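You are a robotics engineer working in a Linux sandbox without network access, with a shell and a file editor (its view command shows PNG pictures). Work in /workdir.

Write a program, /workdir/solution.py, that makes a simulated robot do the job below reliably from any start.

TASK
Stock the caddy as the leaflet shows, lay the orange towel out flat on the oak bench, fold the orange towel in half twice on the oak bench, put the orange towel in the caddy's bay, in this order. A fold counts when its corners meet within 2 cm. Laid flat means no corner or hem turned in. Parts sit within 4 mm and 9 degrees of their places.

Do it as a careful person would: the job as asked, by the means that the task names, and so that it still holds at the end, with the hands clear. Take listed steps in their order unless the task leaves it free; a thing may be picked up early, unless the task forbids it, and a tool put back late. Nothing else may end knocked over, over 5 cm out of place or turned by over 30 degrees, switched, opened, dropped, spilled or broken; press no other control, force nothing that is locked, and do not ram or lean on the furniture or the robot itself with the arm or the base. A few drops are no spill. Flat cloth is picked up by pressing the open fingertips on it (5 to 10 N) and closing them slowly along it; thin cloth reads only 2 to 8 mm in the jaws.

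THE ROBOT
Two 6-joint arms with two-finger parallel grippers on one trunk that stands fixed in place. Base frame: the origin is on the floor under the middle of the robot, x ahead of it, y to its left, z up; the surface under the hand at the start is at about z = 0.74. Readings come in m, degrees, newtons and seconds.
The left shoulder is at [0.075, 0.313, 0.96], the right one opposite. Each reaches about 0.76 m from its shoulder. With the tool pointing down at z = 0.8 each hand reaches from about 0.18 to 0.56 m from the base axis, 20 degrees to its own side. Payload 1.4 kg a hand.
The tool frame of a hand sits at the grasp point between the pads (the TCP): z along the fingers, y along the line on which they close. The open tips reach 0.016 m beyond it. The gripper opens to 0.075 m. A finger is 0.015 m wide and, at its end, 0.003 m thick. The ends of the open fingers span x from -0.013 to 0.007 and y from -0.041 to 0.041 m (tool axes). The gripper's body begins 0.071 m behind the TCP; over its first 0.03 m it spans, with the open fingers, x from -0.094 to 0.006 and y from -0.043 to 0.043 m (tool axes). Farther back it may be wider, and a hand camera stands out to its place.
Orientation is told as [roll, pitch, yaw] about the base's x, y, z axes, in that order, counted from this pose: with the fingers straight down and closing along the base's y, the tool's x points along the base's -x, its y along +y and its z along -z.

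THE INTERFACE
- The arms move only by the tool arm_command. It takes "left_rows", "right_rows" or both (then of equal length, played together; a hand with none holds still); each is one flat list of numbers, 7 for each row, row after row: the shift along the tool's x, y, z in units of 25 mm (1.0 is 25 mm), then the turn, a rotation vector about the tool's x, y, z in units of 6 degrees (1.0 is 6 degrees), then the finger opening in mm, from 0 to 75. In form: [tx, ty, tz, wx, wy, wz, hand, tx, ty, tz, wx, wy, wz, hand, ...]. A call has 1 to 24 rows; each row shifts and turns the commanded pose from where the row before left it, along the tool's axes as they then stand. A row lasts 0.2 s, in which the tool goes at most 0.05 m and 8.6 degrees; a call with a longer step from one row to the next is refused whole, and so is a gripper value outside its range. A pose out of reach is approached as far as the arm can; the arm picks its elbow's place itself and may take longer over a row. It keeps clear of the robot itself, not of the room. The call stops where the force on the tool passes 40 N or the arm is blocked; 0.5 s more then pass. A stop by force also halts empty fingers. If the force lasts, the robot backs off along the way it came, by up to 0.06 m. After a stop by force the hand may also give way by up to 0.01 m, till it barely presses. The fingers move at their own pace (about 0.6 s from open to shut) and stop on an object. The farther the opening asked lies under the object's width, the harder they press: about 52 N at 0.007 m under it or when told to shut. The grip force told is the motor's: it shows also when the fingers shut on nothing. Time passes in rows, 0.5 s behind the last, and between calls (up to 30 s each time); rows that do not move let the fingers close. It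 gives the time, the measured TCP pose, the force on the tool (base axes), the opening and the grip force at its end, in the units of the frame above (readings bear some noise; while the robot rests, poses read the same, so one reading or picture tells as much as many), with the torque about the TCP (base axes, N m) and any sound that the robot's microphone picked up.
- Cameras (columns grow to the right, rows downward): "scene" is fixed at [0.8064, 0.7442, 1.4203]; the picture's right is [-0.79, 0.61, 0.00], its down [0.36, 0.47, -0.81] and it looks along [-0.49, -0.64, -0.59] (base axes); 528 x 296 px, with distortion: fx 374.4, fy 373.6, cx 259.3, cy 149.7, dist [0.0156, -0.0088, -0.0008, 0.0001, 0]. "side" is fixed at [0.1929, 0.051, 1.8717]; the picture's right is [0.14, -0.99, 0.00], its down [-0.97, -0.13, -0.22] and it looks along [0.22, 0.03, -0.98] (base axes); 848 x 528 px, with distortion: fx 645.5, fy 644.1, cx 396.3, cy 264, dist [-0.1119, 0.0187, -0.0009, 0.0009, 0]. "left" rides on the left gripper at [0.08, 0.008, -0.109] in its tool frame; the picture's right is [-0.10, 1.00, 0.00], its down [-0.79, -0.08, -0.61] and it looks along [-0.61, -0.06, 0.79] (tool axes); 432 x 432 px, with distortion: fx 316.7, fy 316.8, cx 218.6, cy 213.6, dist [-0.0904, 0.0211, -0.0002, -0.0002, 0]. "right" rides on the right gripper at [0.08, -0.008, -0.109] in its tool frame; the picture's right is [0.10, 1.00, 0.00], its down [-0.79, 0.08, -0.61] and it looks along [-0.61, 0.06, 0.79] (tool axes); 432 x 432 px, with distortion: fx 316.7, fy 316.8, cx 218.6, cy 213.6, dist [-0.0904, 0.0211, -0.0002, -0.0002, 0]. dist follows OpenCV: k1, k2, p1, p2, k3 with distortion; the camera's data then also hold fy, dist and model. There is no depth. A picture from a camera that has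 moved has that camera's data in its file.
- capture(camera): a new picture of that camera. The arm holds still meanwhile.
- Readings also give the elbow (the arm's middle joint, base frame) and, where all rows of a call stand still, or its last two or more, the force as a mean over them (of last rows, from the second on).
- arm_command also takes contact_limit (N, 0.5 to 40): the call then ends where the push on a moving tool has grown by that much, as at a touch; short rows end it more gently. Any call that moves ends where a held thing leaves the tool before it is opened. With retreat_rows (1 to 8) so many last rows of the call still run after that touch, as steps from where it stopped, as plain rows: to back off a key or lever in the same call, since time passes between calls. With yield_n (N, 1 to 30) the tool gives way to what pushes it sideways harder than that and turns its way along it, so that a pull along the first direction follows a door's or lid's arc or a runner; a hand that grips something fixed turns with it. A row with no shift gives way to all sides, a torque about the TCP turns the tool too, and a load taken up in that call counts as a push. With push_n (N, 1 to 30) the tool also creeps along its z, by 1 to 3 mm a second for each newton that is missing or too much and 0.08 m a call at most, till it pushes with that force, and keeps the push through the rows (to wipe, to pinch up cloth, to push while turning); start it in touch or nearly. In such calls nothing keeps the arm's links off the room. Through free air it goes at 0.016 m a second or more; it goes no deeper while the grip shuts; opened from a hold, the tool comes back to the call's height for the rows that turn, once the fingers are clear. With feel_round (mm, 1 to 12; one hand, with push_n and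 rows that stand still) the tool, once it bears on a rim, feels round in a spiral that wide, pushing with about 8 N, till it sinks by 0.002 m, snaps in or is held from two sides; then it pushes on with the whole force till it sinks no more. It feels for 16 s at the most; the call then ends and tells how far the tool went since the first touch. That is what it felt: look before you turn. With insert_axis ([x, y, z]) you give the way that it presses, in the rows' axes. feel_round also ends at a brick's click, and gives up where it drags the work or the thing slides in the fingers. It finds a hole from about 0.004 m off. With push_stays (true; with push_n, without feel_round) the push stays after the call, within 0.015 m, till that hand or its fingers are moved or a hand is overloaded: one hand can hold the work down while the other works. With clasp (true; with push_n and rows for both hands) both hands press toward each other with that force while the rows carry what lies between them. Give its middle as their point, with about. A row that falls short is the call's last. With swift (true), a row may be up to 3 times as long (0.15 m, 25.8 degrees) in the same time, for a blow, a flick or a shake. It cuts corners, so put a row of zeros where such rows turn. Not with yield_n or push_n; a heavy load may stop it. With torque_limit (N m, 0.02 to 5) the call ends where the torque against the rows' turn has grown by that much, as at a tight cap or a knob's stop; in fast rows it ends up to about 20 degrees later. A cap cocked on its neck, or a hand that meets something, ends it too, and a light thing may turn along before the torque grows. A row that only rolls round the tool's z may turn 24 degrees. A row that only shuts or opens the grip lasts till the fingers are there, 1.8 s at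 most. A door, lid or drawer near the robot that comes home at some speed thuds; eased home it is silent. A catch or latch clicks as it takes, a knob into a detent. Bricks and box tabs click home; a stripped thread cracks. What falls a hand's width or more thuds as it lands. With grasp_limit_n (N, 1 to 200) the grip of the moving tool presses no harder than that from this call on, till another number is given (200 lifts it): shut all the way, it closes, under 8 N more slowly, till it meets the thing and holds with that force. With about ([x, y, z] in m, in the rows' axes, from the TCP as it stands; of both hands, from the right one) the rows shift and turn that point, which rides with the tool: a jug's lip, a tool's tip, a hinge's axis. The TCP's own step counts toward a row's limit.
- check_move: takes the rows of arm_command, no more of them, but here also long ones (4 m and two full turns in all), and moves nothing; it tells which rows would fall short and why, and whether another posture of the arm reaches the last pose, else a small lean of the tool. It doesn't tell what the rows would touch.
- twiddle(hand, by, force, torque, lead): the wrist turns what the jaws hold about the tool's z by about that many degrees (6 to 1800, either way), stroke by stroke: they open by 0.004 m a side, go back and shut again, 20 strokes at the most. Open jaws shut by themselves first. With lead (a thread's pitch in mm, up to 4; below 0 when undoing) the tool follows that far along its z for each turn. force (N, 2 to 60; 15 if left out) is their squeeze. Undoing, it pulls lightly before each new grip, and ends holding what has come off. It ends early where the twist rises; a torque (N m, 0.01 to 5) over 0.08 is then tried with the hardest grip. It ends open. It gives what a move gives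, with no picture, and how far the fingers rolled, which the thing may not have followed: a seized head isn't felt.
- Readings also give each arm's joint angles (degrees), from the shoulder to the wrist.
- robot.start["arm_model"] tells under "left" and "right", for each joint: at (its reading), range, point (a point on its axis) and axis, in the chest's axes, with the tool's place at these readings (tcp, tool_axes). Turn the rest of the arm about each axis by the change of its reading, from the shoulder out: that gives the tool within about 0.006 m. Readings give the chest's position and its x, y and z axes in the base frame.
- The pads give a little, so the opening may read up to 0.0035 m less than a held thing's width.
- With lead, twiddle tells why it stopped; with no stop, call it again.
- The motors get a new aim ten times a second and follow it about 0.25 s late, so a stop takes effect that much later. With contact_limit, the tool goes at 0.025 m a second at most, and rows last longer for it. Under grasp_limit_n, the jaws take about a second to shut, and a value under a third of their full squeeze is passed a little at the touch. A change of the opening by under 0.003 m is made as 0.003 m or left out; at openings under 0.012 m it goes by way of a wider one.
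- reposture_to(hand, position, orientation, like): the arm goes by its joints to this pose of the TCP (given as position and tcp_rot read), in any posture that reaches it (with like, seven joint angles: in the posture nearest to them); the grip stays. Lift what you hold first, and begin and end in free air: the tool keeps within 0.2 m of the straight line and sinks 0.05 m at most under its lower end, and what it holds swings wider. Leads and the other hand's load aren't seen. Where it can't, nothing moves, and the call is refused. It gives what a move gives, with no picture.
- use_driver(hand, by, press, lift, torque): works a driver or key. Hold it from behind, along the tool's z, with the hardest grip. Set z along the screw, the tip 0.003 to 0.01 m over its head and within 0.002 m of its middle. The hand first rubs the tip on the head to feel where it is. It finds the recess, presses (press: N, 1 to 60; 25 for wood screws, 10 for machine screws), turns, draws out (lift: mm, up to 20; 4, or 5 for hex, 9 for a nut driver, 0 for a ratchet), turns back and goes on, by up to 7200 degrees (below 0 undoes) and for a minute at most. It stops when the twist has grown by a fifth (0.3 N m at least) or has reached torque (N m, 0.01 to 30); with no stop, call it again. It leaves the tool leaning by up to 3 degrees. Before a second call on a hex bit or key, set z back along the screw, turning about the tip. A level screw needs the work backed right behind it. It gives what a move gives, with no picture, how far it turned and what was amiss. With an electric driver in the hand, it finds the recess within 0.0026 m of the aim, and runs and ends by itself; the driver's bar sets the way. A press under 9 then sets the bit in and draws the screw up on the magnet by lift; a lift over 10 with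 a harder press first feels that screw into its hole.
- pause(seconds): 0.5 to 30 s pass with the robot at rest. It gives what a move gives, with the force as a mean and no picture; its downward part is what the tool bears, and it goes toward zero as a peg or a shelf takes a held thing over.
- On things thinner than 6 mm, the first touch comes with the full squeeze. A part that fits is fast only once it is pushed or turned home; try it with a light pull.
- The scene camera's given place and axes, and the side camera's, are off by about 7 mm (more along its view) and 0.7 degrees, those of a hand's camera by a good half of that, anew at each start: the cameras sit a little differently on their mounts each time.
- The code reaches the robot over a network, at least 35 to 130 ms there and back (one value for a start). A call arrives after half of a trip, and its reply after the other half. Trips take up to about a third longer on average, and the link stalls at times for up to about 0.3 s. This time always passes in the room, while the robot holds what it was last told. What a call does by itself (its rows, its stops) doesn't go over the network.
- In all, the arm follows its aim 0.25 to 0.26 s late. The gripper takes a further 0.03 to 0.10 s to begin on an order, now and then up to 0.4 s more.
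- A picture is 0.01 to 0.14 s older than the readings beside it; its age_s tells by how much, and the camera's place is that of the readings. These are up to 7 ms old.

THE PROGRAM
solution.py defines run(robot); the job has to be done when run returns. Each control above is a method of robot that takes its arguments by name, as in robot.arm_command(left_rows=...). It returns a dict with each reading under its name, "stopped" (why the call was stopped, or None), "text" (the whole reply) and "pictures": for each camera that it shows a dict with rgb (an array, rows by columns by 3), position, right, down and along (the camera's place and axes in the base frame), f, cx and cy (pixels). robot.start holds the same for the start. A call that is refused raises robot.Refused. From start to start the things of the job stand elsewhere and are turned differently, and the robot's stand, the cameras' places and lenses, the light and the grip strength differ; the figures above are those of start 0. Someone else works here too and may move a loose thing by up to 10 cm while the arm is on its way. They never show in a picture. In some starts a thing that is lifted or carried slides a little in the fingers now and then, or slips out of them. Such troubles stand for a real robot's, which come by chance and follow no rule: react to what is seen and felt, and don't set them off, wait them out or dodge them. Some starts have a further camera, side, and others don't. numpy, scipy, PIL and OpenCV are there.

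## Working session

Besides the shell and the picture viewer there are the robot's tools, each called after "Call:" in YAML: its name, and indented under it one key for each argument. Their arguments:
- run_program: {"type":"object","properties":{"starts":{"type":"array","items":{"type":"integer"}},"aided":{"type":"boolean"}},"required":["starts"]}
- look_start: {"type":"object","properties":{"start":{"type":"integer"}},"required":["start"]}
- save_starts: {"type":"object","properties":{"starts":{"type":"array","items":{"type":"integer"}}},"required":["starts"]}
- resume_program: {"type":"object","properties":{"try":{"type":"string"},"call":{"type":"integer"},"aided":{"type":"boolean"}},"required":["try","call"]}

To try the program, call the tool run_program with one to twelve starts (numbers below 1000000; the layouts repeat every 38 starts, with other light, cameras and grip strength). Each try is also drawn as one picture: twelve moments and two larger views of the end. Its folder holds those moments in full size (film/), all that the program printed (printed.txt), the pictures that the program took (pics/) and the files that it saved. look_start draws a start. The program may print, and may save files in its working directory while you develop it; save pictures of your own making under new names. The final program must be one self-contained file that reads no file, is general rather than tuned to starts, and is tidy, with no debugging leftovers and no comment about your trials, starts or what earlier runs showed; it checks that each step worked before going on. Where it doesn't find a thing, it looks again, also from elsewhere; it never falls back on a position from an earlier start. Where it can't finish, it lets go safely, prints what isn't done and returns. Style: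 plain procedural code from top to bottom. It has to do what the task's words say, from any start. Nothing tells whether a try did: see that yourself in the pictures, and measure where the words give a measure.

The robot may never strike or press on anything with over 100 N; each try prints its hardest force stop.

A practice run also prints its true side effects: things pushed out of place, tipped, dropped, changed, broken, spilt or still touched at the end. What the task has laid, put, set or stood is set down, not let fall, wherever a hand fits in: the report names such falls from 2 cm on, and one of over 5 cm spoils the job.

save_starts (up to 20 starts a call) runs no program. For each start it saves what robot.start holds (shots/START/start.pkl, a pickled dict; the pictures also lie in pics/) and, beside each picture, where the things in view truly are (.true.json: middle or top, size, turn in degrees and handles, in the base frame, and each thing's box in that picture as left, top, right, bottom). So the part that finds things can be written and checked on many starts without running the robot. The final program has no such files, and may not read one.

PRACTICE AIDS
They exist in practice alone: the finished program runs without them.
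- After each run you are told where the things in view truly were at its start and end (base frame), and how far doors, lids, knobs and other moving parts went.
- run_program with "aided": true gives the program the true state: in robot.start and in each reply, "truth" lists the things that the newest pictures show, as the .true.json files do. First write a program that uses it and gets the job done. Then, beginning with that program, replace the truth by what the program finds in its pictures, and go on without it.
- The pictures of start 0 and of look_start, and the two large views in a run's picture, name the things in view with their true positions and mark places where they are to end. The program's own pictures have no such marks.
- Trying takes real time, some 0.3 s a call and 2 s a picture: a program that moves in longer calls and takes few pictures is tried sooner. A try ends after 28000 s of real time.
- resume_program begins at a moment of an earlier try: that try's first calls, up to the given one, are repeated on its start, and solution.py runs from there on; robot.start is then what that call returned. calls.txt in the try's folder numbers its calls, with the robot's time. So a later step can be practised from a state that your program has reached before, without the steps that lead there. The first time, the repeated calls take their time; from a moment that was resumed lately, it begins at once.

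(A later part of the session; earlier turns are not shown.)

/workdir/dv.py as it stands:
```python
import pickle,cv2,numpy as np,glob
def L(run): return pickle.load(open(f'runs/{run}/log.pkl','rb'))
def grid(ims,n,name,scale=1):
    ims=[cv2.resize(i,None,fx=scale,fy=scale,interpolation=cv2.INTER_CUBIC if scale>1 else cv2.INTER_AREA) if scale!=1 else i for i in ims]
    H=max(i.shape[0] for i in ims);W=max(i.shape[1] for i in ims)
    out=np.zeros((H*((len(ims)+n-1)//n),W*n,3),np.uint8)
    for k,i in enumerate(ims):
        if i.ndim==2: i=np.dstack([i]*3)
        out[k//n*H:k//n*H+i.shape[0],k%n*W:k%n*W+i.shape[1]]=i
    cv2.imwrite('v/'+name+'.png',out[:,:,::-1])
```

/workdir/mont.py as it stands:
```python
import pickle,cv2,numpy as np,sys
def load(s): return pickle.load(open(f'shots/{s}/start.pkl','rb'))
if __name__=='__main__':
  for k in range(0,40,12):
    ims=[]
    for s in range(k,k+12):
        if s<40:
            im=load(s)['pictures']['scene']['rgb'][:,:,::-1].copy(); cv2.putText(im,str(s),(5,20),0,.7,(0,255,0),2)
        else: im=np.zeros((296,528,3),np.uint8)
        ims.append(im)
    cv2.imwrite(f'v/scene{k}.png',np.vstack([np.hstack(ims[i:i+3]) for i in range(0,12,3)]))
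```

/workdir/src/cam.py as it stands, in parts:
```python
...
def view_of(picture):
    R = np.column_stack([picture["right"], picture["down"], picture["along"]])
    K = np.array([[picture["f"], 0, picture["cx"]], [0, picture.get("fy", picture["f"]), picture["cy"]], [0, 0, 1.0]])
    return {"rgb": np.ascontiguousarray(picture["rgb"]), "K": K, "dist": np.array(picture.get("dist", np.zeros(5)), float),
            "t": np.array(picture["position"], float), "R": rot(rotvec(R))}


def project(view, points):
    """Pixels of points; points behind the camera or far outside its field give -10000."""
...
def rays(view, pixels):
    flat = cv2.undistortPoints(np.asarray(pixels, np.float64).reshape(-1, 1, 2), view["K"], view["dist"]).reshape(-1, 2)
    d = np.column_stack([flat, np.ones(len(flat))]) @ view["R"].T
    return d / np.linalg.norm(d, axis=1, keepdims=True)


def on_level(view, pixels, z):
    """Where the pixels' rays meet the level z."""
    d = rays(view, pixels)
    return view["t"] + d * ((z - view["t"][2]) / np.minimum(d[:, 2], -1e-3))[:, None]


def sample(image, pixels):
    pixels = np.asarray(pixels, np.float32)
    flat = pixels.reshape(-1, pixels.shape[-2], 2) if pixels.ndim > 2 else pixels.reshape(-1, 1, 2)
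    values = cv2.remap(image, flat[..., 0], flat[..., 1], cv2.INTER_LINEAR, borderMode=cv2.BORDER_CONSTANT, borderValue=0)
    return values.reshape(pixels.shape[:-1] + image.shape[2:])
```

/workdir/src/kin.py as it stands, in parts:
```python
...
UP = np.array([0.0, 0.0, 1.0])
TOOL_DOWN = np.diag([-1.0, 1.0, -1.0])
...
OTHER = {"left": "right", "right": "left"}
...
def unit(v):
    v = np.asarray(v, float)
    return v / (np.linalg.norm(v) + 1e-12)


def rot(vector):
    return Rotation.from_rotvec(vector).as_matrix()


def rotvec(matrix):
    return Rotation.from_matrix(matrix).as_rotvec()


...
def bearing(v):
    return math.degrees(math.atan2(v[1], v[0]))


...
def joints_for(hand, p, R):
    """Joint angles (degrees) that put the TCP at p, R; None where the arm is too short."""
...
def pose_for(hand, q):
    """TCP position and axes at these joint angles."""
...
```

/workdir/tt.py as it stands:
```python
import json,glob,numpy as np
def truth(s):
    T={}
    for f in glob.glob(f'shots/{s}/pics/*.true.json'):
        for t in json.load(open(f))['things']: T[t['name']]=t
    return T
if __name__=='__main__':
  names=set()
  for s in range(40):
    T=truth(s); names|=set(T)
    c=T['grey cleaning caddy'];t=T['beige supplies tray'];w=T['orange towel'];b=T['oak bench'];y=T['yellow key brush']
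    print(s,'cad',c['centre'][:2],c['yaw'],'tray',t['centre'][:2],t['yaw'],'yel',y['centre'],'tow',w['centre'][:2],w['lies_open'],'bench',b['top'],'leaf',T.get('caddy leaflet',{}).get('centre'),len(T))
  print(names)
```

Call:
run_program:
  starts: [4,10]
  aided: true

```text
start 4: the program ran to its end; ended at 77 s after 45 calls; force stops 0; side effects: none; picture: runs/009_start4/film.png
truly, at the start (base frame, m): grey cleaning caddy middle [0.535, -0.339, 0.754], turned -27.0 degrees; blue screen spray middle [0.577, 0.373, 0.808], turned -88.0 degrees; red air blower middle [0.502, 0.369, 0.808], turned -88.0 degrees; white swab tube middle [0.515, 0.297, 0.787], turned -88.0 degrees; yellow key brush middle [0.763, 0.344, 0.794], turned -41.0 degrees; green gel tub middle [0.407, 0.365, 0.772], turned -88.0 degrees; purple lube bottle middle [0.387, 0.292, 0.786], turned -88.0 degrees; pink keycap puller middle [0.45, 0.295, 0.798], turned -88.0 degrees; orange towel middle [0.505, 0.096, 0.757], its own corners [[0.467, 0.139, 0.743], [0.412, 0.014, 0.747], [0.612, 0.052, 0.743], [0.584, 0.235, 0.745]], 42% lying open; oak bench top [0.707, 0.03, 0.74], turned -90.0 degrees; caddy's bay top [0.508, -0.391, 0.746], turned -27.0 degrees; beige supplies tray middle [0.483, 0.334, 0.746], turned -88.0 degrees
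truly, at the end (base frame, m): grey cleaning caddy middle [0.535, -0.339, 0.754], turned -27.0 degrees; blue screen spray middle [0.577, 0.373, 0.808], turned -88.0 degrees; red air blower middle [0.502, 0.369, 0.808], turned -88.0 degrees; white swab tube middle [0.515, 0.297, 0.787], turned -88.0 degrees; yellow key brush middle [0.763, 0.344, 0.794], turned -41.0 degrees; green gel tub middle [0.407, 0.365, 0.772], turned -88.0 degrees; purple lube bottle middle [0.387, 0.292, 0.786], turned -88.0 degrees; pink keycap puller middle [0.45, 0.295, 0.798], turned -88.0 degrees; orange towel middle [0.505, 0.096, 0.757], its own corners [[0.467, 0.139, 0.743], [0.412, 0.014, 0.747], [0.612, 0.052, 0.743], [0.584, 0.235, 0.745]], 42% lying open; oak bench top [0.707, 0.03, 0.74], turned -90.0 degrees; caddy's bay top [0.508, -0.391, 0.746], turned -27.0 degrees; beige supplies tray middle [0.483, 0.334, 0.746], turned -88.0 degrees; light tiles lead middle [0.542, -0.637, 1.012]; light tiles plug middle [0.6, -0.623, 1.0], turned -180.0 degrees

start 10: the program ran to its end; ended at 85 s after 53 calls; force stops 0; side effects: none; picture: runs/009_start10/film.png
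truly, at the start (base frame, m): grey cleaning caddy middle [0.499, -0.39, 0.754], turned 2.0 degrees; blue screen spray middle [0.589, 0.33, 0.808], turned -92.0 degrees; red air blower middle [0.514, 0.331, 0.808], turned -92.0 degrees; white swab tube middle [0.521, 0.259, 0.787], turned -92.0 degrees; yellow key brush middle [0.665, 0.284, 0.794], turned 0.0 degrees; green gel tub middle [0.419, 0.335, 0.772], turned -92.0 degrees; purple lube bottle middle [0.393, 0.264, 0.786], turned -92.0 degrees; pink keycap puller middle [0.456, 0.262, 0.798], turned -92.0 degrees; orange towel middle [0.564, 0.062, 0.758], its own corners [[0.528, 0.101, 0.743], [0.453, 0.001, 0.75], [0.699, 0.0, 0.743], [0.65, 0.19, 0.744]], 38% lying open; oak bench top [0.707, -0.02, 0.74], turned -90.0 degrees; caddy's bay top [0.501, -0.448, 0.746], turned 2.0 degrees; beige supplies tray middle [0.493, 0.298, 0.746], turned -92.0 degrees
truly, at the end (base frame, m): grey cleaning caddy middle [0.499, -0.39, 0.754], turned 2.0 degrees; blue screen spray middle [0.589, 0.33, 0.808], turned -92.0 degrees; red air blower middle [0.514, 0.331, 0.808], turned -92.0 degrees; white swab tube middle [0.521, 0.259, 0.787], turned -92.0 degrees; yellow key brush middle [0.665, 0.284, 0.794], turned 0.0 degrees; green gel tub middle [0.419, 0.335, 0.772], turned -92.0 degrees; purple lube bottle middle [0.393, 0.264, 0.786], turned -92.0 degrees; pink keycap puller middle [0.456, 0.262, 0.798], turned -92.0 degrees; orange towel middle [0.564, 0.062, 0.758], its own corners [[0.528, 0.101, 0.743], [0.453, 0.001, 0.75], [0.699, 0.0, 0.743], [0.65, 0.19, 0.744]], 38% lying open; oak bench top [0.707, -0.02, 0.74], turned -90.0 degrees; caddy's bay top [0.501, -0.448, 0.746], turned 2.0 degrees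; beige supplies tray middle [0.493, 0.298, 0.746], turned -92.0 degrees; light tiles lead middle [0.542, -0.687, 1.012]
```

```bash
cd /workdir && python -c "
from dv import *
l=[e for s in (4,10) for e in L(f'009_start{s}') if e['tag'].startswith('side')]
print([e['tag'][5:9] for e in l])
grid([e['pic']['rgb'][:260,70:370] for e in l],6,'a',1)"
```

```text
['blue', 'blue', 'red ', 'red ', 'gree', 'purp', 'purp', 'blue', 'blue', 'red ', 'red ', 'whit', 'gree', 'purp', 'purp', 'pink']
```

View /workdir/v/a.png

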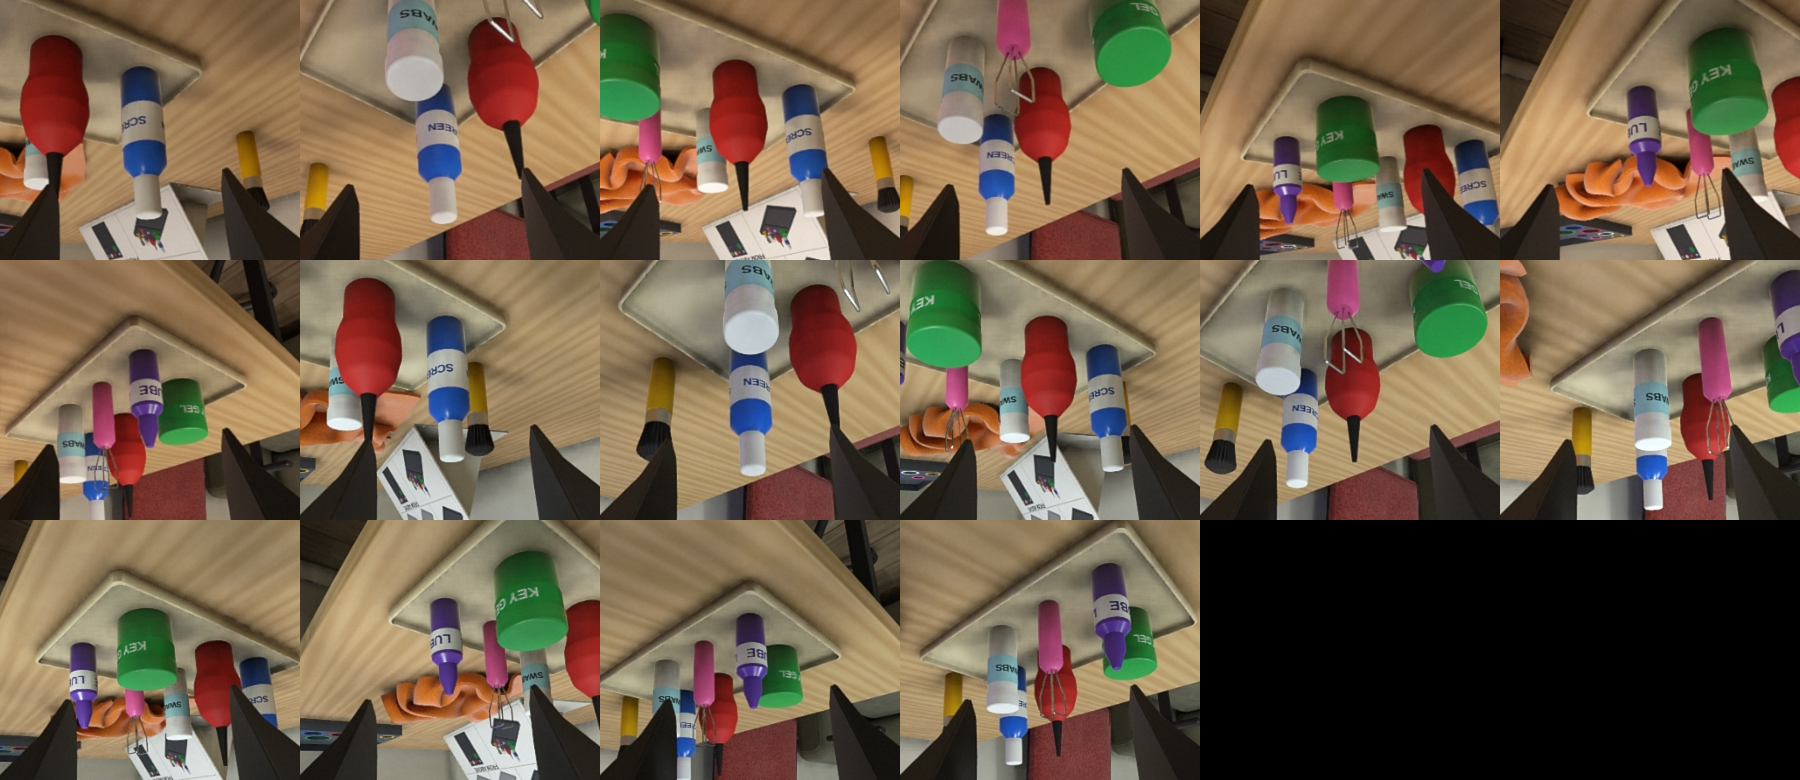

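```bash
cd /workdir && cat > /tmp/g.py <<'E'
exec(open('src/kin.py').read());exec(open('src/cam.py').read())
from dv import *
ims=[]
for s,i in ((2,2),(4,2),(8,2),(9,3),(12,3)):
    e=L(f'007_start{s}')[i]; v=view_of(e['pic']); h=e['cam']; r=e['read']
    p=np.array(r[h+'_position']); R=Rotation.from_euler('xyz',r[h+'_tcp_rot'],degrees=True).as_matrix()@TOOL_DOWN
    print(h,np.round(R.T@(v['t']-p),4),np.round((R.T@v['R']).T,3).tolist(),r[h+'_grip_width'])
    for sg in (-1,1):
        uv=project(v,p+np.array([[.007,sg*.0375,.016],[.007,sg*.041,.016],[-.007,sg*.0375,.016],[-.013,sg*.0375,.016]])@R.T)
        u0,v0=int(uv[0,0])-25,int(uv[0,1])-20
        im=cv2.resize(np.clip((v['rgb'][v0:v0+70,u0:u0+50]/255.)**.6*255,0,255).astype(np.uint8),None,fx=4,fy=4,interpolation=cv2.INTER_CUBIC)
        for q in uv: cv2.circle(im,(int((q[0]-u0+.5)*4),int((q[1]-v0+.5)*4)),2,(0,255,0),-1)
        ims.append(im)
grid(ims[:10],5,'a')
E
python /tmp/g.py
```

```text
left [ 0.0799  0.0075 -0.1095] [[-0.098, 0.995, -0.0], [-0.786, -0.078, -0.614], [-0.611, -0.06, 0.789]] 0.0749
left [ 0.0803  0.0076 -0.1096] [[-0.098, 0.995, 0.002], [-0.788, -0.076, -0.611], [-0.608, -0.061, 0.791]] 0.075
left [ 0.0802  0.0073 -0.1095] [[-0.097, 0.995, 0.001], [-0.787, -0.076, -0.612], [-0.609, -0.061, 0.791]] 0.075
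right [ 0.0811 -0.0076 -0.1102] [[0.095, 0.995, 0.0], [-0.787, 0.075, -0.613], [-0.61, 0.058, 0.79]] 0.0749
right [ 0.0793 -0.0066 -0.1093] [[0.098, 0.995, -0.001], [-0.787, 0.077, -0.613], [-0.61, 0.061, 0.79]] 0.075
```

View /workdir/v/a.png

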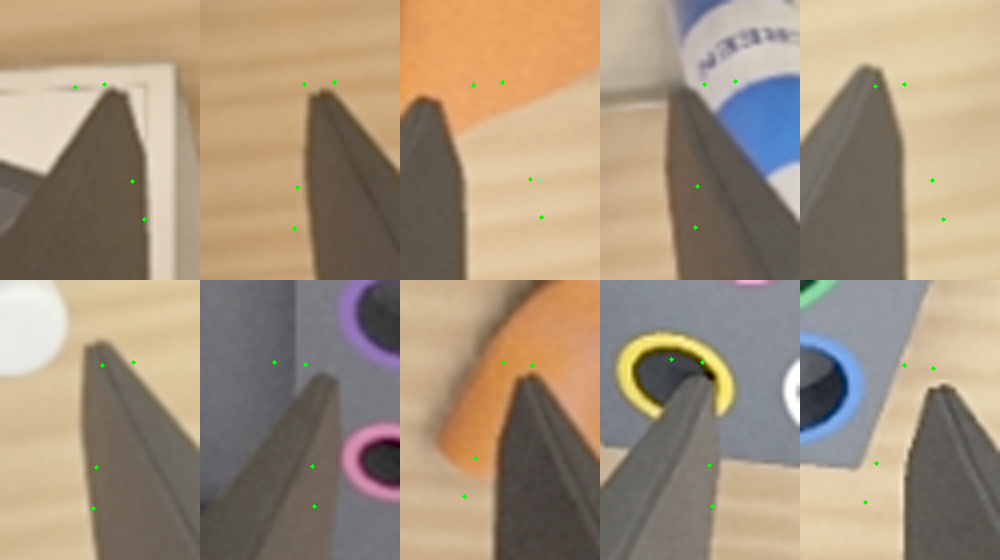

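```bash
cd /workdir && cat > src/see.py <<'E'


# ---------------------------------------------------------------- colours
# Pictures are balanced so that oak has one standard tint. Ranges: hue (OpenCV), saturation, value.

OAK_TINT = np.array([1.0, 0.79, 0.56])
COLOURS = {"blue": (100, 120, 95, 255, 35, 255), "red": (172, 6, 150, 255, 35, 255),
           "yellow": (19, 33, 165, 255, 60, 255), "green": (42, 85, 90, 255, 30, 255),
           "purple": (123, 150, 75, 255, 30, 255), "pink": (153, 172, 80, 255, 55, 255),
           "teal": (66, 104, 18, 110, 55, 255), "white": (0, 180, 0, 50, 125, 255),
           "black": (0, 180, 0, 255, 0, 58), "orange": (7, 15, 168, 255, 45, 255),
           "oak": (12, 21, 88, 160, 70, 255)}


def oak_gains(pictures):
    """Channel gains that give the oak in these pictures the standard tint."""
    pixels = np.concatenate([p[:int(0.4 * len(p)):3, ::3].reshape(-1, 3) for p in pictures])
    hue, saturation, value = cv2.cvtColor(pixels[None], cv2.COLOR_RGB2HSV)[0].T
    oak = pixels[(hue >= 11) & (hue <= 22) & (saturation > 80) & (saturation < 165) & (value > 100) & (value < 250)].astype(float)
    if len(oak) < 200:
        return np.ones(3)
    return OAK_TINT / np.median(oak / oak[:, :1], axis=0)


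def balance(view, gains):
    view["colour"] = cv2.GaussianBlur(view["rgb"].astype(np.float32), (0, 0), 0.6) * gains.astype(np.float32)
    view["hsv"] = cv2.cvtColor(view["colour"] / 255.0, cv2.COLOR_RGB2HSV) * np.float32([0.5, 255, 255])
    view["masks"] = {}


def colour_mask(view, colour):
    if colour not in view["masks"]:
        h0, h1, s0, s1, v0, v1 = COLOURS[colour]
        hue, saturation, value = np.moveaxis(view["hsv"], -1, 0)
        tinted = (hue >= h0) & (hue <= h1) if h0 < h1 else (hue >= h0) | (hue <= h1)
        mask = tinted & (saturation >= s0) & (saturation <= s1) & (value >= v0) & (np.minimum(value, 255) <= v1)
        view["masks"][colour] = mask.astype(np.float32)
    return view["masks"][colour]


# ---------------------------------------------------------------- shapes of the things
# Each supply is a turned shape: rows of height, radius (mm) and the colour of the band that ends there.

PROFILES = {
E
cat > prof.py <<'E'
    "yellow": [(0, 12, "yellow"), (60, 12, "yellow"), (78, 12, None), (104, 16, "black"), (108, 12, "black"), (108, 0, "black")],
    "white": [(0, 15, None), (28, 15, None), (56, 15, "teal"), (68, 15, None), (68, 16, None), (86, 16, "white"), (86, 0, "white")],
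    "red": [(0, 20, "red"), (28, 20, "red"), (42, 24, "red"), (56, 25, "red"), (72, 22, "red"), (83, 13, "red"), (88, 5, "red"), (128, 1.5, "black"), (128, 0, "black")],
    "blue": [(0, 18, "blue"), (28, 18, "blue"), (62, 18, None), (82, 18, "blue"), (92, 11, "blue"), (97, 10, "blue"), (128, 10, "white"), (128, 0, "white")],
    "pink": [(0, 10, "pink"), (60, 10.5, "pink"), (66, 7, "pink"), (66, 0, "pink")],
    "purple": [(0, 13.5, "purple"), (24, 13.5, "purple"), (46, 13.5, None), (52, 13.5, "purple"), (58, 8, "purple"), (68, 8, "purple"), (84, 2, "purple"), (84, 0, "purple")],
    "green": [(0, 24.5, "green"), (40, 24.5, "green"), (40, 26, "green"), (56, 26, "green"), (56, 0, "green")],
E
cat > src/see2.py <<'E'
}
HEIGHTS = {"yellow": 0.108, "white": 0.086, "red": 0.128, "blue": 0.128, "pink": 0.108, "purple": 0.084, "green": 0.056}
# The caddy's rings: middle and mid radius in the caddy's own frame.
RINGS = {"blue": (-0.08903, 0.13433, 0.02159), "red": (-0.02562, 0.13414, 0.02349), "white": (0.03659, 0.1340, 0.01863),
         "yellow": (0.09148, 0.13382, 0.01566), "green": (-0.06487, 0.07756, 0.02861), "purple": (0.00948, 0.07754, 0.01694),
         "pink": (0.06745, 0.07747, 0.01372)}
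RING_WIDTH = 0.0047
CADDY_TOP, CADDY_FLOOR, TRAY_FLOOR = 0.768, 0.746, 0.744
CADDY_HALF, BAY_MIDDLE, BAY_HALF = np.array([0.12, 0.164]), np.array([0.0, -0.058, 0.0]), np.array([0.117, 0.1025])


def profile_of(name):
    rows = [(0, 0, None)] + PROFILES[name]
    return np.array([r[0] for r in rows]) / 1000.0, np.array([r[1] for r in rows]) / 1000.0, [r[2] for r in rows]


def radius_at(name, height):
    z, r, _ = profile_of(name)
    return np.interp(height, z[1:-1] + 1e-7 * np.arange(len(z) - 2), r[1:-1], left=0.0, right=0.0)


def hidden_by(thing, points, eye):
    """Which of the points a supply hides from the eye."""
    a, b = (points - thing["at"]) @ thing["axes"], (eye - thing["at"]) @ thing["axes"]
    toward = (b - a) / np.linalg.norm(b - a, axis=1, keepdims=True)
    nearest = ((np.array([0, 0, 0.06]) - a) * toward).sum(1)
    steps = np.maximum(nearest[:, None] + np.linspace(-0.07, 0.07, 48), 0.002)
    way = a[:, None] + toward[:, None] * steps[..., None]
    return (np.hypot(way[..., 0], way[..., 1]) < radius_at(thing["name"], way[..., 2]) - 0.0004).any(1)


def supply_edges(thing, eye):
    """Edges of a supply as seen from the eye: points, tangents and inward ways in its own frame, and colours."""
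    z, r, colours = profile_of(thing["name"])
    eye_own = (eye - thing["at"]) @ thing["axes"]
    away, facing = math.hypot(eye_own[0], eye_own[1]) + 1e-9, math.atan2(eye_own[1], eye_own[0])
    rise, spread = np.diff(z), np.diff(r)
    parts = []

    def add(height, radius, angle, band, along_band, sign):
        out = np.column_stack([np.cos(facing + angle), np.sin(facing + angle), 0 * angle])
        slope = (out * spread[band] + UP * rise[band]) / math.hypot(spread[band], rise[band])
        round_way = np.cross(UP, out)
        parts.append((out * np.reshape(radius, (-1, 1)) + UP * np.reshape(height, (-1, 1)), slope if along_band else round_way,
                      -out if along_band else sign * slope, np.full(len(angle), colours[band + 1])))

    def front(band, angle):
        return rise[band] * (away * np.cos(angle) - r[band]) - spread[band] * (eye_own[2] - z[band]) > 0

    for band in range(len(rise)):
        if colours[band + 1] and rise[band] > 0.003:
            c = (r[band] + spread[band] * (eye_own[2] - z[band]) / rise[band]) / away
            if abs(c) < 0.95:
                share = np.arange(0.002, rise[band] - 0.001, 0.003) / rise[band]
                for side in (-1, 1):
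                    add(z[band] + share * rise[band], r[band] + share * spread[band], 0 * share + side * math.acos(c), band, True, 0)
    for node in range(1, len(z) - 1):
        angle = np.linspace(-math.pi, math.pi, max(6, int(2 * math.pi * r[node] / 0.003)), endpoint=False)
        below, above = front(node - 1, angle), front(node, angle)
        convex = spread[node - 1] * rise[node] > spread[node] * rise[node - 1]
        for band, sign, seen, other_seen, other in ((node - 1, -1, below, above, node), (node, 1, above, below, node - 1)):
            if colours[band + 1]:
                differs = colours[band + 1] != colours[other + 1] and (colours[band + 1] not in ("white", "black") or not colours[other + 1])
                chosen = angle[seen & ((~other_seen & convex) | (other_seen & differs))]
                if len(chosen):
                    add(0 * chosen + z[node], 0 * chosen + r[node], chosen, band, False, sign)
    edges = [np.concatenate(column) for column in zip(*parts)]
    shown = ~hidden_by(thing, thing["at"] + edges[0] @ thing["axes"].T, eye)
    return [column[shown] for column in edges]


def ring_edges():
    parts = []
    for colour, (x, y, radius) in RINGS.items():
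        angle = np.linspace(0, 2 * math.pi, 24, endpoint=False)
        out = np.column_stack([np.cos(angle), np.sin(angle), 0 * angle])
        for side in (-1, 1):
            parts.append((np.array([x, y, 0]) + out * (radius + side * RING_WIDTH / 2), np.cross(UP, out), -side * out, np.full(24, colour)))
    return [np.concatenate(column) for column in zip(*parts)]


def measure_edges(view, thing, reach, others=()):
    """Looks for the thing's edges within reach pixels of where they should be.
    Gives the points found (own frame), for each the plane through the camera in which it was seen, and the share found."""
    own, tangent, inward, colours = ring_edges() if thing["name"] == "caddy" else supply_edges(thing, view["t"])
    points = thing["at"] + own @ thing["axes"].T
    pixels = project(view, points)
    shown = (sample(view["clear"], pixels) > 0.99) & (points[:, 2] >= thing.get("sunk to", 0.0))
    for other in others:
        if other["name"] != thing["name"] and other["name"] in PROFILES and shown.any():
            shown[shown] = ~hidden_by(other, points[shown], view["t"])
    if shown.sum() < 4:
        return own[:0], own[:0], 0.0
    own, points, pixels, colours = own[shown], points[shown], pixels[shown], colours[shown]
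    along = project(view, points + 1e-4 * tangent[shown] @ thing["axes"].T) - pixels
    along /= np.linalg.norm(along, axis=1, keepdims=True) + 1e-12
    normal = along[:, ::-1] * [1, -1]
    normal *= np.where(((project(view, points + 1e-4 * inward[shown] @ thing["axes"].T) - pixels) * normal).sum(1) > 0, -1, 1)[:, None]
    steps = np.arange(-reach - 2.5, reach + 2.51, 0.5)
    lines = pixels[:, None] + normal[:, None] * steps[:, None]
    inside = np.zeros(lines.shape[:2], np.float32)
    for colour in set(colours):
        inside[colours == colour] = sample(colour_mask(view, colour), lines[colours == colour])
    drop = ndimage.correlate1d(inside, np.array([1, 1, 1, 1, 0, -1, -1, -1, -1]) / 4.0, axis=1, mode="nearest")[:, 5:-5]
    best = np.argmax(drop - 0.25 * np.abs(steps[5:-5]) / reach, axis=1)
    found = drop[np.arange(len(best)), best] > 0.55
    nearby = steps[5:-5][best][:, None] + np.arange(-2.0, 2.01, 0.5)
    change = (np.diff(sample(view["colour"], pixels[:, None] + normal[:, None] * nearby[..., None]), axis=1) ** 2).sum(2) + 1e-6
    offset = (change * (nearby[:, 1:] - 0.25)).sum(1) / change.sum(1)
    spot = pixels + normal * offset[:, None]
    found &= sample(view["clear"], spot) > 0.99
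    if not found.any():
        return own[:0], own[:0], 0.0
    planes = np.cross(rays(view, (spot - along)[found]), rays(view, (spot + along)[found])) @ view["R"]
    return own[found], planes / np.linalg.norm(planes, axis=1, keepdims=True), float((found & (np.abs(offset) < 1.6)).mean())


def edge_errors(view, thing, own, planes):
    """Errors in pixels, and how they change as the thing shifts and turns about its foot."""
    arm = own @ thing["axes"].T
    sight = thing["at"] + arm - view["t"]
    slope = planes @ view["R"].T * (view["K"][0, 0] / np.linalg.norm(sight, axis=1))[:, None]
    return (slope * sight).sum(1), np.hstack([slope, np.cross(arm, slope)])


def fit_thing(view, thing, freedom, others=(), reaches=(10, 5, 3, 2.5)):
    """Moves the thing till its edges match the picture. Each row of freedom is a likely shift and turn."""
    thing, moved = dict(thing), np.zeros(len(freedom))
    for reach in reaches:
        own, planes, _ = measure_edges(view, thing, reach, others)
        if len(own) < 8:
            return None
        for _ in range(4):
            errors, slopes = edge_errors(view, thing, own, planes)
            weights = 1.0 / (1.0 + (errors / (0.3 * reach)) ** 2)
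            J = slopes @ freedom.T
            step = -np.linalg.solve(J.T @ (J * weights[:, None]) + np.eye(len(freedom)), J.T @ (weights * errors) + moved)
            moved += step
            change = step @ freedom
            thing["at"], thing["axes"] = thing["at"] + change[:3], rot(change[3:]) @ thing["axes"]
    own, planes, thing["match"] = measure_edges(view, thing, 2.5, others)
    good = np.abs(edge_errors(view, thing, own, planes)[0]) < 1.6
    thing["edges"] = own[good], planes[good]
    return thing if good.sum() >= 8 else None


def freedom(shift, rise, tip, turn):
    """Rows for fit_thing: level shift and rise in m, tipping and turning in degrees."""
    sizes = np.array([shift, shift, rise, math.radians(tip), math.radians(tip), math.radians(turn)])
    return np.diag(sizes)[sizes > 0]


def blobs(view, colour, least):
    count, labels, stats, middles = cv2.connectedComponentsWithStats((colour_mask(view, colour) * view["clear"] > 0.5).astype(np.uint8))
    order = sorted(range(1, count), key=lambda k: -stats[k, 4])
    return [(middles[k], labels == k) for k in order[:5] if stats[k, 4] >= least]


def fill_of(view, thing):
    """Share of the supply's coloured skin, turned to the camera, that shows its colour."""
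    z, r, colours = profile_of(thing["name"])
    eye = (view["t"] - thing["at"]) @ thing["axes"]
    angle = math.atan2(eye[1], eye[0]) + np.array([-0.7, -0.25, 0.25, 0.7])
    out = np.column_stack([np.cos(angle), np.sin(angle), 0 * angle])
    hits = []
    for band in range(1, len(z) - 1):
        length = math.hypot(z[band + 1] - z[band], r[band + 1] - r[band])
        if colours[band + 1] and length > 0.004:
            share = (np.arange(0.002, length - 0.001, 0.004) / length)[:, None, None]
            own = (out * (r[band] + share * (r[band + 1] - r[band])) + UP * (z[band] + share * (z[band + 1] - z[band]))).reshape(-1, 3)
            points = thing["at"] + own @ thing["axes"].T
            pixels = project(view, points)
            shown = (sample(view["clear"], pixels) > 0.99) & ~hidden_by(thing, points, view["t"]) & (points[:, 2] >= thing.get("sunk to", 0.0))
            hits.append(sample(colour_mask(view, colours[band + 1]), pixels)[shown])
    hits = np.concatenate(hits)
    return float(hits.mean()) if len(hits) >= 8 else 0.0


def find_standing(view, name, level, others=(), slack=1.0):
    """The supply, standing on the level, wherever the picture shows it; slack is the view's tilt error in degrees."""
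    colour = "teal" if name == "white" else name
    z, r, colours = profile_of(name)
    heights = np.array([h for h in np.arange(0.004, z[-1] + 0.003, 0.008) if colours[min(np.searchsorted(z, h), len(z) - 1)] == colour])
    guesses = []
    for middle, _ in blobs(view, colour, 12):
        for height in heights:
            spot = on_level(view, middle, level + height)[0]
            for back in (0.0, 0.7 * r.max()):
                foot = spot + back * unit((spot - view["t"]) * [1, 1, 0])
                guess = {"name": name, "at": np.array([foot[0], foot[1], level]), "axes": np.eye(3)}
                if np.linalg.norm(foot - view["t"]) < 0.7:
                    guesses.append((fill_of(view, guess), len(guesses), guess))
    best = None
    for fill, _, guess in sorted(guesses, reverse=True)[:3]:
        thing = fit_thing(view, guess, freedom(0.03, 0.002 * slack, slack, 0), others) if fill > 0.3 else None
        if thing and thing["match"] > 0.45 and len(thing["edges"][0]) >= 14 and fill_of(view, thing) > 0.5:
            if best is None or len(thing["edges"][0]) * thing["match"] > len(best["edges"][0]) * best["match"]:
                best = thing
    return best


def find_caddy(view, others=(), slack=1.0):
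    """The caddy, from the rings that the picture shows."""
    seen = []
    for colour, (x, y, radius) in RINGS.items():
        for _, mask in blobs(view, colour, 25):
            spots = on_level(view, np.argwhere(mask)[::2, ::-1], CADDY_TOP)[:, :2]
            circle = np.linalg.lstsq(np.column_stack([2 * spots, np.ones(len(spots))]), (spots ** 2).sum(1), rcond=None)[0]
            radii = np.linalg.norm(spots - circle[:2], axis=1)
            if abs(radii.mean() / radius - 1) < 0.25 and radii.std() < 0.2 * radius:
                seen.append((complex(x, y), complex(*circle[:2])))
    best, most = None, 2
    for a, b in seen:
        for c, d in seen:
            if abs(c - a) > 0.01 and abs(abs((d - b) / (c - a)) - 1) < 0.2:
                agree = np.array([(e, f) for e, f in seen if abs(b + (e - a) * (d - b) / (c - a) - f) < 0.012])
                if len(agree) > most:
                    best, most = agree, len(agree)
    if best is None:
        return None
    middle = best.mean(0)
    turn = np.angle(((best[:, 1] - middle[1]) * np.conj(best[:, 0] - middle[0])).sum())
    at = middle[1] - middle[0] * np.exp(1j * turn)
    guess = {"name": "caddy", "at": np.array([at.real, at.imag, CADDY_TOP]), "axes": rot(UP * turn)}
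    caddy = fit_thing(view, guess, freedom(0.03, 0.004 * slack, slack, 10), others, (8, 5, 3, 2.5, 2))
    return caddy if caddy and caddy["match"] > 0.4 and len(caddy["edges"][0]) >= 50 else None
E
cat > src/cal.py <<'E'


# ---------------------------------------------------------------- calibration
# The readings come from the motors. Each arm has twelve unknowns: six joint offsets (degrees),
# and the turn (degrees) and shift (mm) of its camera on the mount. They are fitted to all that the cameras saw.

UNKNOWN_SIZES = np.array([0.8, 2.5, 3.0, 3.5, 1.5, 4.0, 0.4, 0.4, 0.4, 4.0, 4.0, 6.0])
VIEW_NOISE = np.array([0.0006] * 3 + [math.radians(0.2)] * 3)
FINGERTIP = np.array([0.0062, 0.0387, 0.016])
state = {}


def joint_errors(unknowns, q):
    return unknowns[:6] + np.array([0, 0.3, 0.3, 1.4 * math.sin(math.radians(q[1] + q[2] + q[3])), 0, 0])


def true_pose(hand, q, unknowns=None):
    unknowns = state["unknowns"][hand] if unknowns is None else unknowns
    return pose_for(hand, q + joint_errors(unknowns, q))


def read_joints(hand, p, R):
    """The joint readings at which the tool truly stands at p, R."""
    q = joints_for(hand, p, R)
    return None if q is None else q - joint_errors(state["unknowns"][hand], q - state["unknowns"][hand][:6])


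def mount_of(hand, unknowns=None):
    unknowns = state["unknowns"][hand] if unknowns is None else unknowns
    place, axes = state["mount"][hand]
    return place + axes @ unknowns[9:] / 1000.0, axes @ rot(np.radians(unknowns[6:9]))


def camera_pose(hand, q, unknowns=None):
    p, R = true_pose(hand, q, unknowns)
    place, axes = mount_of(hand, unknowns)
    return p + R @ place, R @ axes


def finger_points(opening):
    """Corners of the two fingers and of the bar behind them, in tool axes."""
    blade = np.array([[0.008, 0, 0.016], [0.008, 0.003, 0.016], [-0.008, 0, 0.016], [-0.014, 0, 0.011], [-0.09, 0, -0.04],
                      [-0.09, 0.012, -0.045], [-0.044, 0.028, -0.042], [0.002, 0.009, -0.042], [0.002, 0, -0.042], [-0.09, 0.02, -0.07], [-0.02, 0.028, -0.07]])
    bar = np.array([[x, y, z] for x in (-0.09, -0.016) for y in (-0.06, 0.06) for z in (-0.05, -0.075)])
    return [(blade + [0, opening / 2, 0]) * [1, side, 1] for side in (-1, 1)] + [bar]


def place_view(view):
    """Gives a hand camera's view its true place, and marks what the gripper leaves clear."""
    hand = view["hand"]
    view["t"], view["R"] = camera_pose(hand, view["joints"])
    view["tool"] = true_pose(hand, view["joints"])
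    clear = np.zeros(view["rgb"].shape[:2], np.uint8)
    clear[3:-3, 3:-3] = 1
    for part in finger_points(view["opening"]):
        pixels = project(view, view["tool"][0] + part @ view["tool"][1].T)
        hull = cv2.convexHull(pixels[pixels[:, 0] > -9000].astype(np.int32))
        cv2.fillConvexPoly(clear, hull, 0)
        cv2.polylines(clear, [hull], True, 0, 5 if hand in state["tips"] else 30)
    view["clear"] = clear.astype(np.float32)


def hand_view(hand, picture, opening):
    view = view_of(picture)
    place, axes = state["mount"][hand]
    R = view["R"] @ axes.T
    view.update(hand=hand, joints=joints_for(hand, view["t"] - R @ place, R), opening=opening)
    balance(view, state["gains"][hand])
    place_view(view)
    return view


def find_fingertips(views):
    """Rays to the two open fingertips, in camera axes. The fingers are what stays dark in all the views."""
    hand = views[0]["hand"]
    bright = np.max([v["colour"].max(2) / np.percentile(v["colour"][:150].max(2), 75) for v in views], axis=0)
    camera = dict(views[0], t=state["mount"][hand][0], R=state["mount"][hand][1])
    tips = []
    for side in (-1, 1):
        u, v = np.round(project(camera, FINGERTIP * [1, side, 1])).astype(int)
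        window = cv2.resize(bright[v - 36:v + 50, u - 40:u + 40], None, fx=4, fy=4, interpolation=cv2.INTER_CUBIC)
        level = (np.percentile(window[-40:], 15) + np.median(window[:80])) / 2
        labels = ndimage.label(window < level)[0]
        bottom = labels[-1][labels[-1] > 0]
        if not len(bottom):
            return None
        rows, columns = np.nonzero(labels == np.bincount(bottom).argmax())
        near = rows < rows.min() + 12
        if rows.min() == 0 or not 12 < np.ptp(columns[near]) < 48:
            return None
        tips.append([u - 40 + (columns[near].mean() + 0.5) / 4 - 0.5, v - 36 + rows.min() / 4 - 0.5])
    return rays(camera, tips) @ camera["R"]


def arm_constraints(hand, unknowns):
    """Errors, in units of their likely size, of what is known of an arm apart from the views."""
    usual = np.array([0.0, 35.0, 85.0, 45.0, 90.0, 0.0])
    errors = [unknowns / UNKNOWN_SIZES, (true_pose(hand, usual, unknowns)[0] - pose_for(hand, usual)[0]) / 0.007]
    if hand in state["tips"]:
        place, axes = mount_of(hand, unknowns)
        for side, ray in zip((-1, 1), state["tips"][hand]):
            errors.append(np.cross(ray, (FINGERTIP * [1, side, 1] - place) @ axes) / 0.0002)
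    return np.concatenate(errors)


def calibrate(rounds=4):
    """Fits both arms' unknowns, and the places of the things, to all the sightings kept."""
    sightings = state["sightings"]
    things = list({id(s["thing"]): s["thing"] for s in sightings}.values())
    views = list({id(s["view"]): s["view"] for s in sightings}.values())
    column = {id(x): 24 + 3 * k for k, x in enumerate(things)}
    column.update({id(x): 24 + 3 * len(things) + 6 * k for k, x in enumerate(views)})
    size = 24 + 3 * len(things) + 6 * len(views)
    wobble = {id(v): np.zeros(6) for v in views}
    for count in range(rounds):
        H, g = 1e-3 * np.eye(size), np.zeros(size)

        def add(columns, J, errors):
            H[np.ix_(columns, columns)] += J.T @ J
            g[columns] += J.T @ errors

        own_columns = {"left": np.arange(12), "right": np.arange(12, 24)}
        for hand, unknowns in state["unknowns"].items():
            errors = arm_constraints(hand, unknowns)
            add(own_columns[hand], np.column_stack([(arm_constraints(hand, unknowns + 0.01 * e) - errors) / 0.01 for e in np.eye(12)]), errors)
        for view in views:
            hand, unknowns = view["hand"], state["unknowns"][view["hand"]]
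            t, R = camera_pose(hand, view["joints"])
            nudged = [camera_pose(hand, view["joints"], unknowns + 0.01 * e) for e in np.eye(12)]
            chain = np.column_stack([np.concatenate([t2 - t, rotvec(R2 @ R.T)]) / 0.01 for t2, R2 in nudged])
            off = wobble[id(view)] * VIEW_NOISE
            camera = {"K": view["K"], "t": t + off[:3], "R": rot(off[3:]) @ R}
            view_columns = column[id(view)] + np.arange(6)
            add(view_columns, np.eye(6), wobble[id(view)])
            for sighting in (s for s in sightings if s["view"] is view):
                thing = sighting["thing"]
                errors, slopes = edge_errors(camera, thing, *sighting["edges"])
                by_camera = -np.hstack([slopes[:, :3], slopes[:, 3:] + np.cross(thing["at"] - camera["t"], slopes[:, :3])])
                by_thing = slopes[:, [0, 1, 5]] * [0.001, 0.001, 0.01 * (thing["name"] == "caddy")]
                weight = math.sqrt(min(1.0, (60 if thing["name"] == "caddy" else 12) / len(errors))) / 0.7
                if count >= rounds - 2:
                    weight /= math.sqrt(1 + (errors ** 2).mean() / 1.5)
                add(np.concatenate([own_columns[hand], view_columns, column[id(thing)] + np.arange(3)]),
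                    weight * np.hstack([by_camera @ chain, by_camera * VIEW_NOISE, by_thing]), weight * errors)
                sighting["error"] = float(np.sqrt((errors ** 2).mean()))
        step = -np.linalg.solve(H, g)
        for hand in OTHER:
            state["unknowns"][hand] = state["unknowns"][hand] + step[own_columns[hand]]
        for view in views:
            wobble[id(view)] += step[column[id(view)]:][:6]
        for thing in things:
            x, y, turn = step[column[id(thing)]:][:3]
            thing["at"], thing["axes"] = thing["at"] + [0.001 * x, 0.001 * y, 0], rot(UP * 0.01 * turn) @ thing["axes"]
E
cat > lib.py <<'E'
import pickle
src=''.join(open(f).read() for f in ('src/kin.py','src/cam.py','src/see.py','prof.py','src/see2.py','src/cal.py'))
exec(compile(src,'all','exec'))
from dv import *
from mont import load
NM=dict(blue='blue screen spray',red='red air blower',white='white swab tube',yellow='yellow key brush',green='green gel tub',purple='purple lube bottle',pink='pink keycap puller',caddy='grey cleaning caddy')
def rd(r,h): return np.array(r[h+'_position']),Rotation.from_euler('xyz',r[h+'_tcp_rot'],degrees=True).as_matrix()@TOOL_DOWN
def setup(st,pics):
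    state.clear(); state.update(unknowns={h:np.zeros(12) for h in OTHER},mount={},gains={},tips={},sightings=[])
    for h in OTHER:
        p,R=rd(st,h); v=view_of(st['pictures'][h]); state['mount'][h]=(R.T@(v['t']-p),R.T@v['R'])
        state['gains'][h]=oak_gains([st['pictures'][h]['rgb']]+[e['pic']['rgb'] for e in pics if e['cam']==h][:3])
def draw(v,things,z=2):
    im=cv2.resize(np.clip(v['colour']*(0.6+0.4*v['clear'][...,None]),0,255).astype(np.uint8),None,fx=z,fy=z,interpolation=cv2.INTER_CUBIC)
    for t in things:
        own=(ring_edges() if t['name']=='caddy' else supply_edges(t,v['t']))[0]
        for o,c in ((own,(255,0,255)),(t.get('edges',[own[:0]])[0],(0,255,0))):
            for q in project(v,t['at']+o@t['axes'].T): cv2.circle(im,(int((q[0]+.5)*z*4-2),int((q[1]+.5)*z*4-2)),3,c,-1,cv2.LINE_AA,2)
    return im
E
cat > t1.py <<'E'
from lib import *
from tt import truth
import time
def process(run,s,verbose=True):
    l=[e for e in L(run) if e['cam'] in OTHER]; setup(load(s),l); T=truth(s)
    V=[hand_view(e['cam'],e['pic'],e['read'][e['cam']+'_grip_width']) for e in l]
    for h in OTHER:
        vs=[v for v in V if v['hand']==h and v['opening']>0.074][:5]
        if not vs: continue
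        t=find_fingertips(vs)
        if t is None: print('no tips',h)
        else: state['tips'][h]=t
    calibrate(2)
    lev={n:round(T[NM[n]]['centre'][2]-HEIGHTS[n]/2,3) for n in PROFILES}
    W={}
    for slack in (4,0.5):
        state['sightings']=[]
        for v in V:
            place_view(v); v['found']=[]
            for n in list(PROFILES)+['caddy']:
                oth=list(W.values()) if slack<1 else []
                t=find_caddy(v,oth,slack) if n=='caddy' else find_standing(v,n,lev[n],oth,slack)
                if t is None: continue
                v['found'].append(t)
                if np.linalg.norm(t['at'][:2]-T[NM[n]]['centre'][:2])>(0.08 if slack>1 else 0.015): print('  false',s,n,slack,t['at'],t['match']); continue
                if n not in W: W[n]=dict(name=n,at=np.r_[t['at'][:2],CADDY_TOP if n=='caddy' else lev[n]],axes=rot(UP*np.radians(bearing(t['axes'][:,0]))) if n=='caddy' else np.eye(3))
                state['sightings'].append(dict(view=v,thing=W[n],edges=t['edges']))
        calibrate(5)
    for v in V: place_view(v)
    if verbose:
        print(s,len(state['sightings']),'rms',{n:round(np.median([x['error'] for x in state['sightings'] if x['thing']['name']==n]),2) for n in W})
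        print('   ',{n:np.round((W[n]['at'][:2]-T[NM[n]]['centre'][:2])*1000,1).tolist() for n in W})
        for h in OTHER: print('   ',np.round(state['unknowns'][h],1).tolist())
    return V,W
if __name__=='__main__':
    t0=time.time(); V,W=process('009_start10',10); print(time.time()-t0)
    grid([draw(v,v['found'])[:600,60:800] for v in (V[1],V[3],V[5],V[8],V[10],V[12])],3,'a',0.85)
E
python t1.py
```

```text
  false 10 red 4 [0.72986594 0.62205391 0.74331996] 0.47297297297297297
  false 10 yellow 0.5 [0.68577691 0.28576094 0.74002963] 0.8260869565217391
  false 10 blue 0.5 [0.68054232 0.3392107  0.74411439] 0.75
  false 10 blue 0.5 [0.60517626 0.32663378 0.74141344] 0.5303030303030303
  false 10 pink 0.5 [0.47485771 0.2240393  0.74420491] 0.603448275862069
  false 10 yellow 0.5 [0.69518705 0.30142898 0.73969641] 0.47619047619047616
  false 10 blue 0.5 [0.6110575  0.34752034 0.74351956] 0.7125
  false 10 blue 0.5 [0.60579574 0.33166513 0.74414852] 0.6610169491525424
  false 10 white 0.5 [0.53842864 0.25496534 0.74377569] 0.7555555555555555
  false 10 blue 0.5 [0.61147659 0.32976632 0.74459108] 0.4642857142857143
  false 10 pink 0.5 [0.50428195 0.22442662 0.74408455] 0.5
  false 10 white 0.5 [0.5393964  0.2615209  0.74448823] 1.0
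  false 10 blue 0.5 [0.60915458 0.33517231 0.7439427 ] 0.5714285714285714
  false 10 white 0.5 [0.53549049 0.26348514 0.74511614] 0.6666666666666666
  false 10 pink 0.5 [0.4772637  0.2758558  0.74454215] 0.7068965517241379
10 64 rms {'yellow': np.float64(0.74), 'white': np.float64(1.02), 'red': np.float64(0.86), 'blue': np.float64(0.95), 'pink': np.float64(1.1), 'purple': np.float64(1.12), 'green': np.float64(0.82)}
    {'yellow': [6.7, -2.7], 'white': [6.8, -2.6], 'red': [5.9, -1.0], 'blue': [7.6, -1.7], 'pink': [5.1, -2.7], 'purple': [4.5, -1.4], 'green': [4.3, 0.2]}
    [0.0, -0.0, -1.6, 0.7, -0.9, -1.0, 0.2, 0.1, 0.1, -1.2, 2.6, -2.7]
    [-0.0, -0.2, -0.4, -0.2, 0.0, 0.0, 0.0, 0.0, 0.0, 0.0, 0.0, 0.0]
19.124091148376465
```

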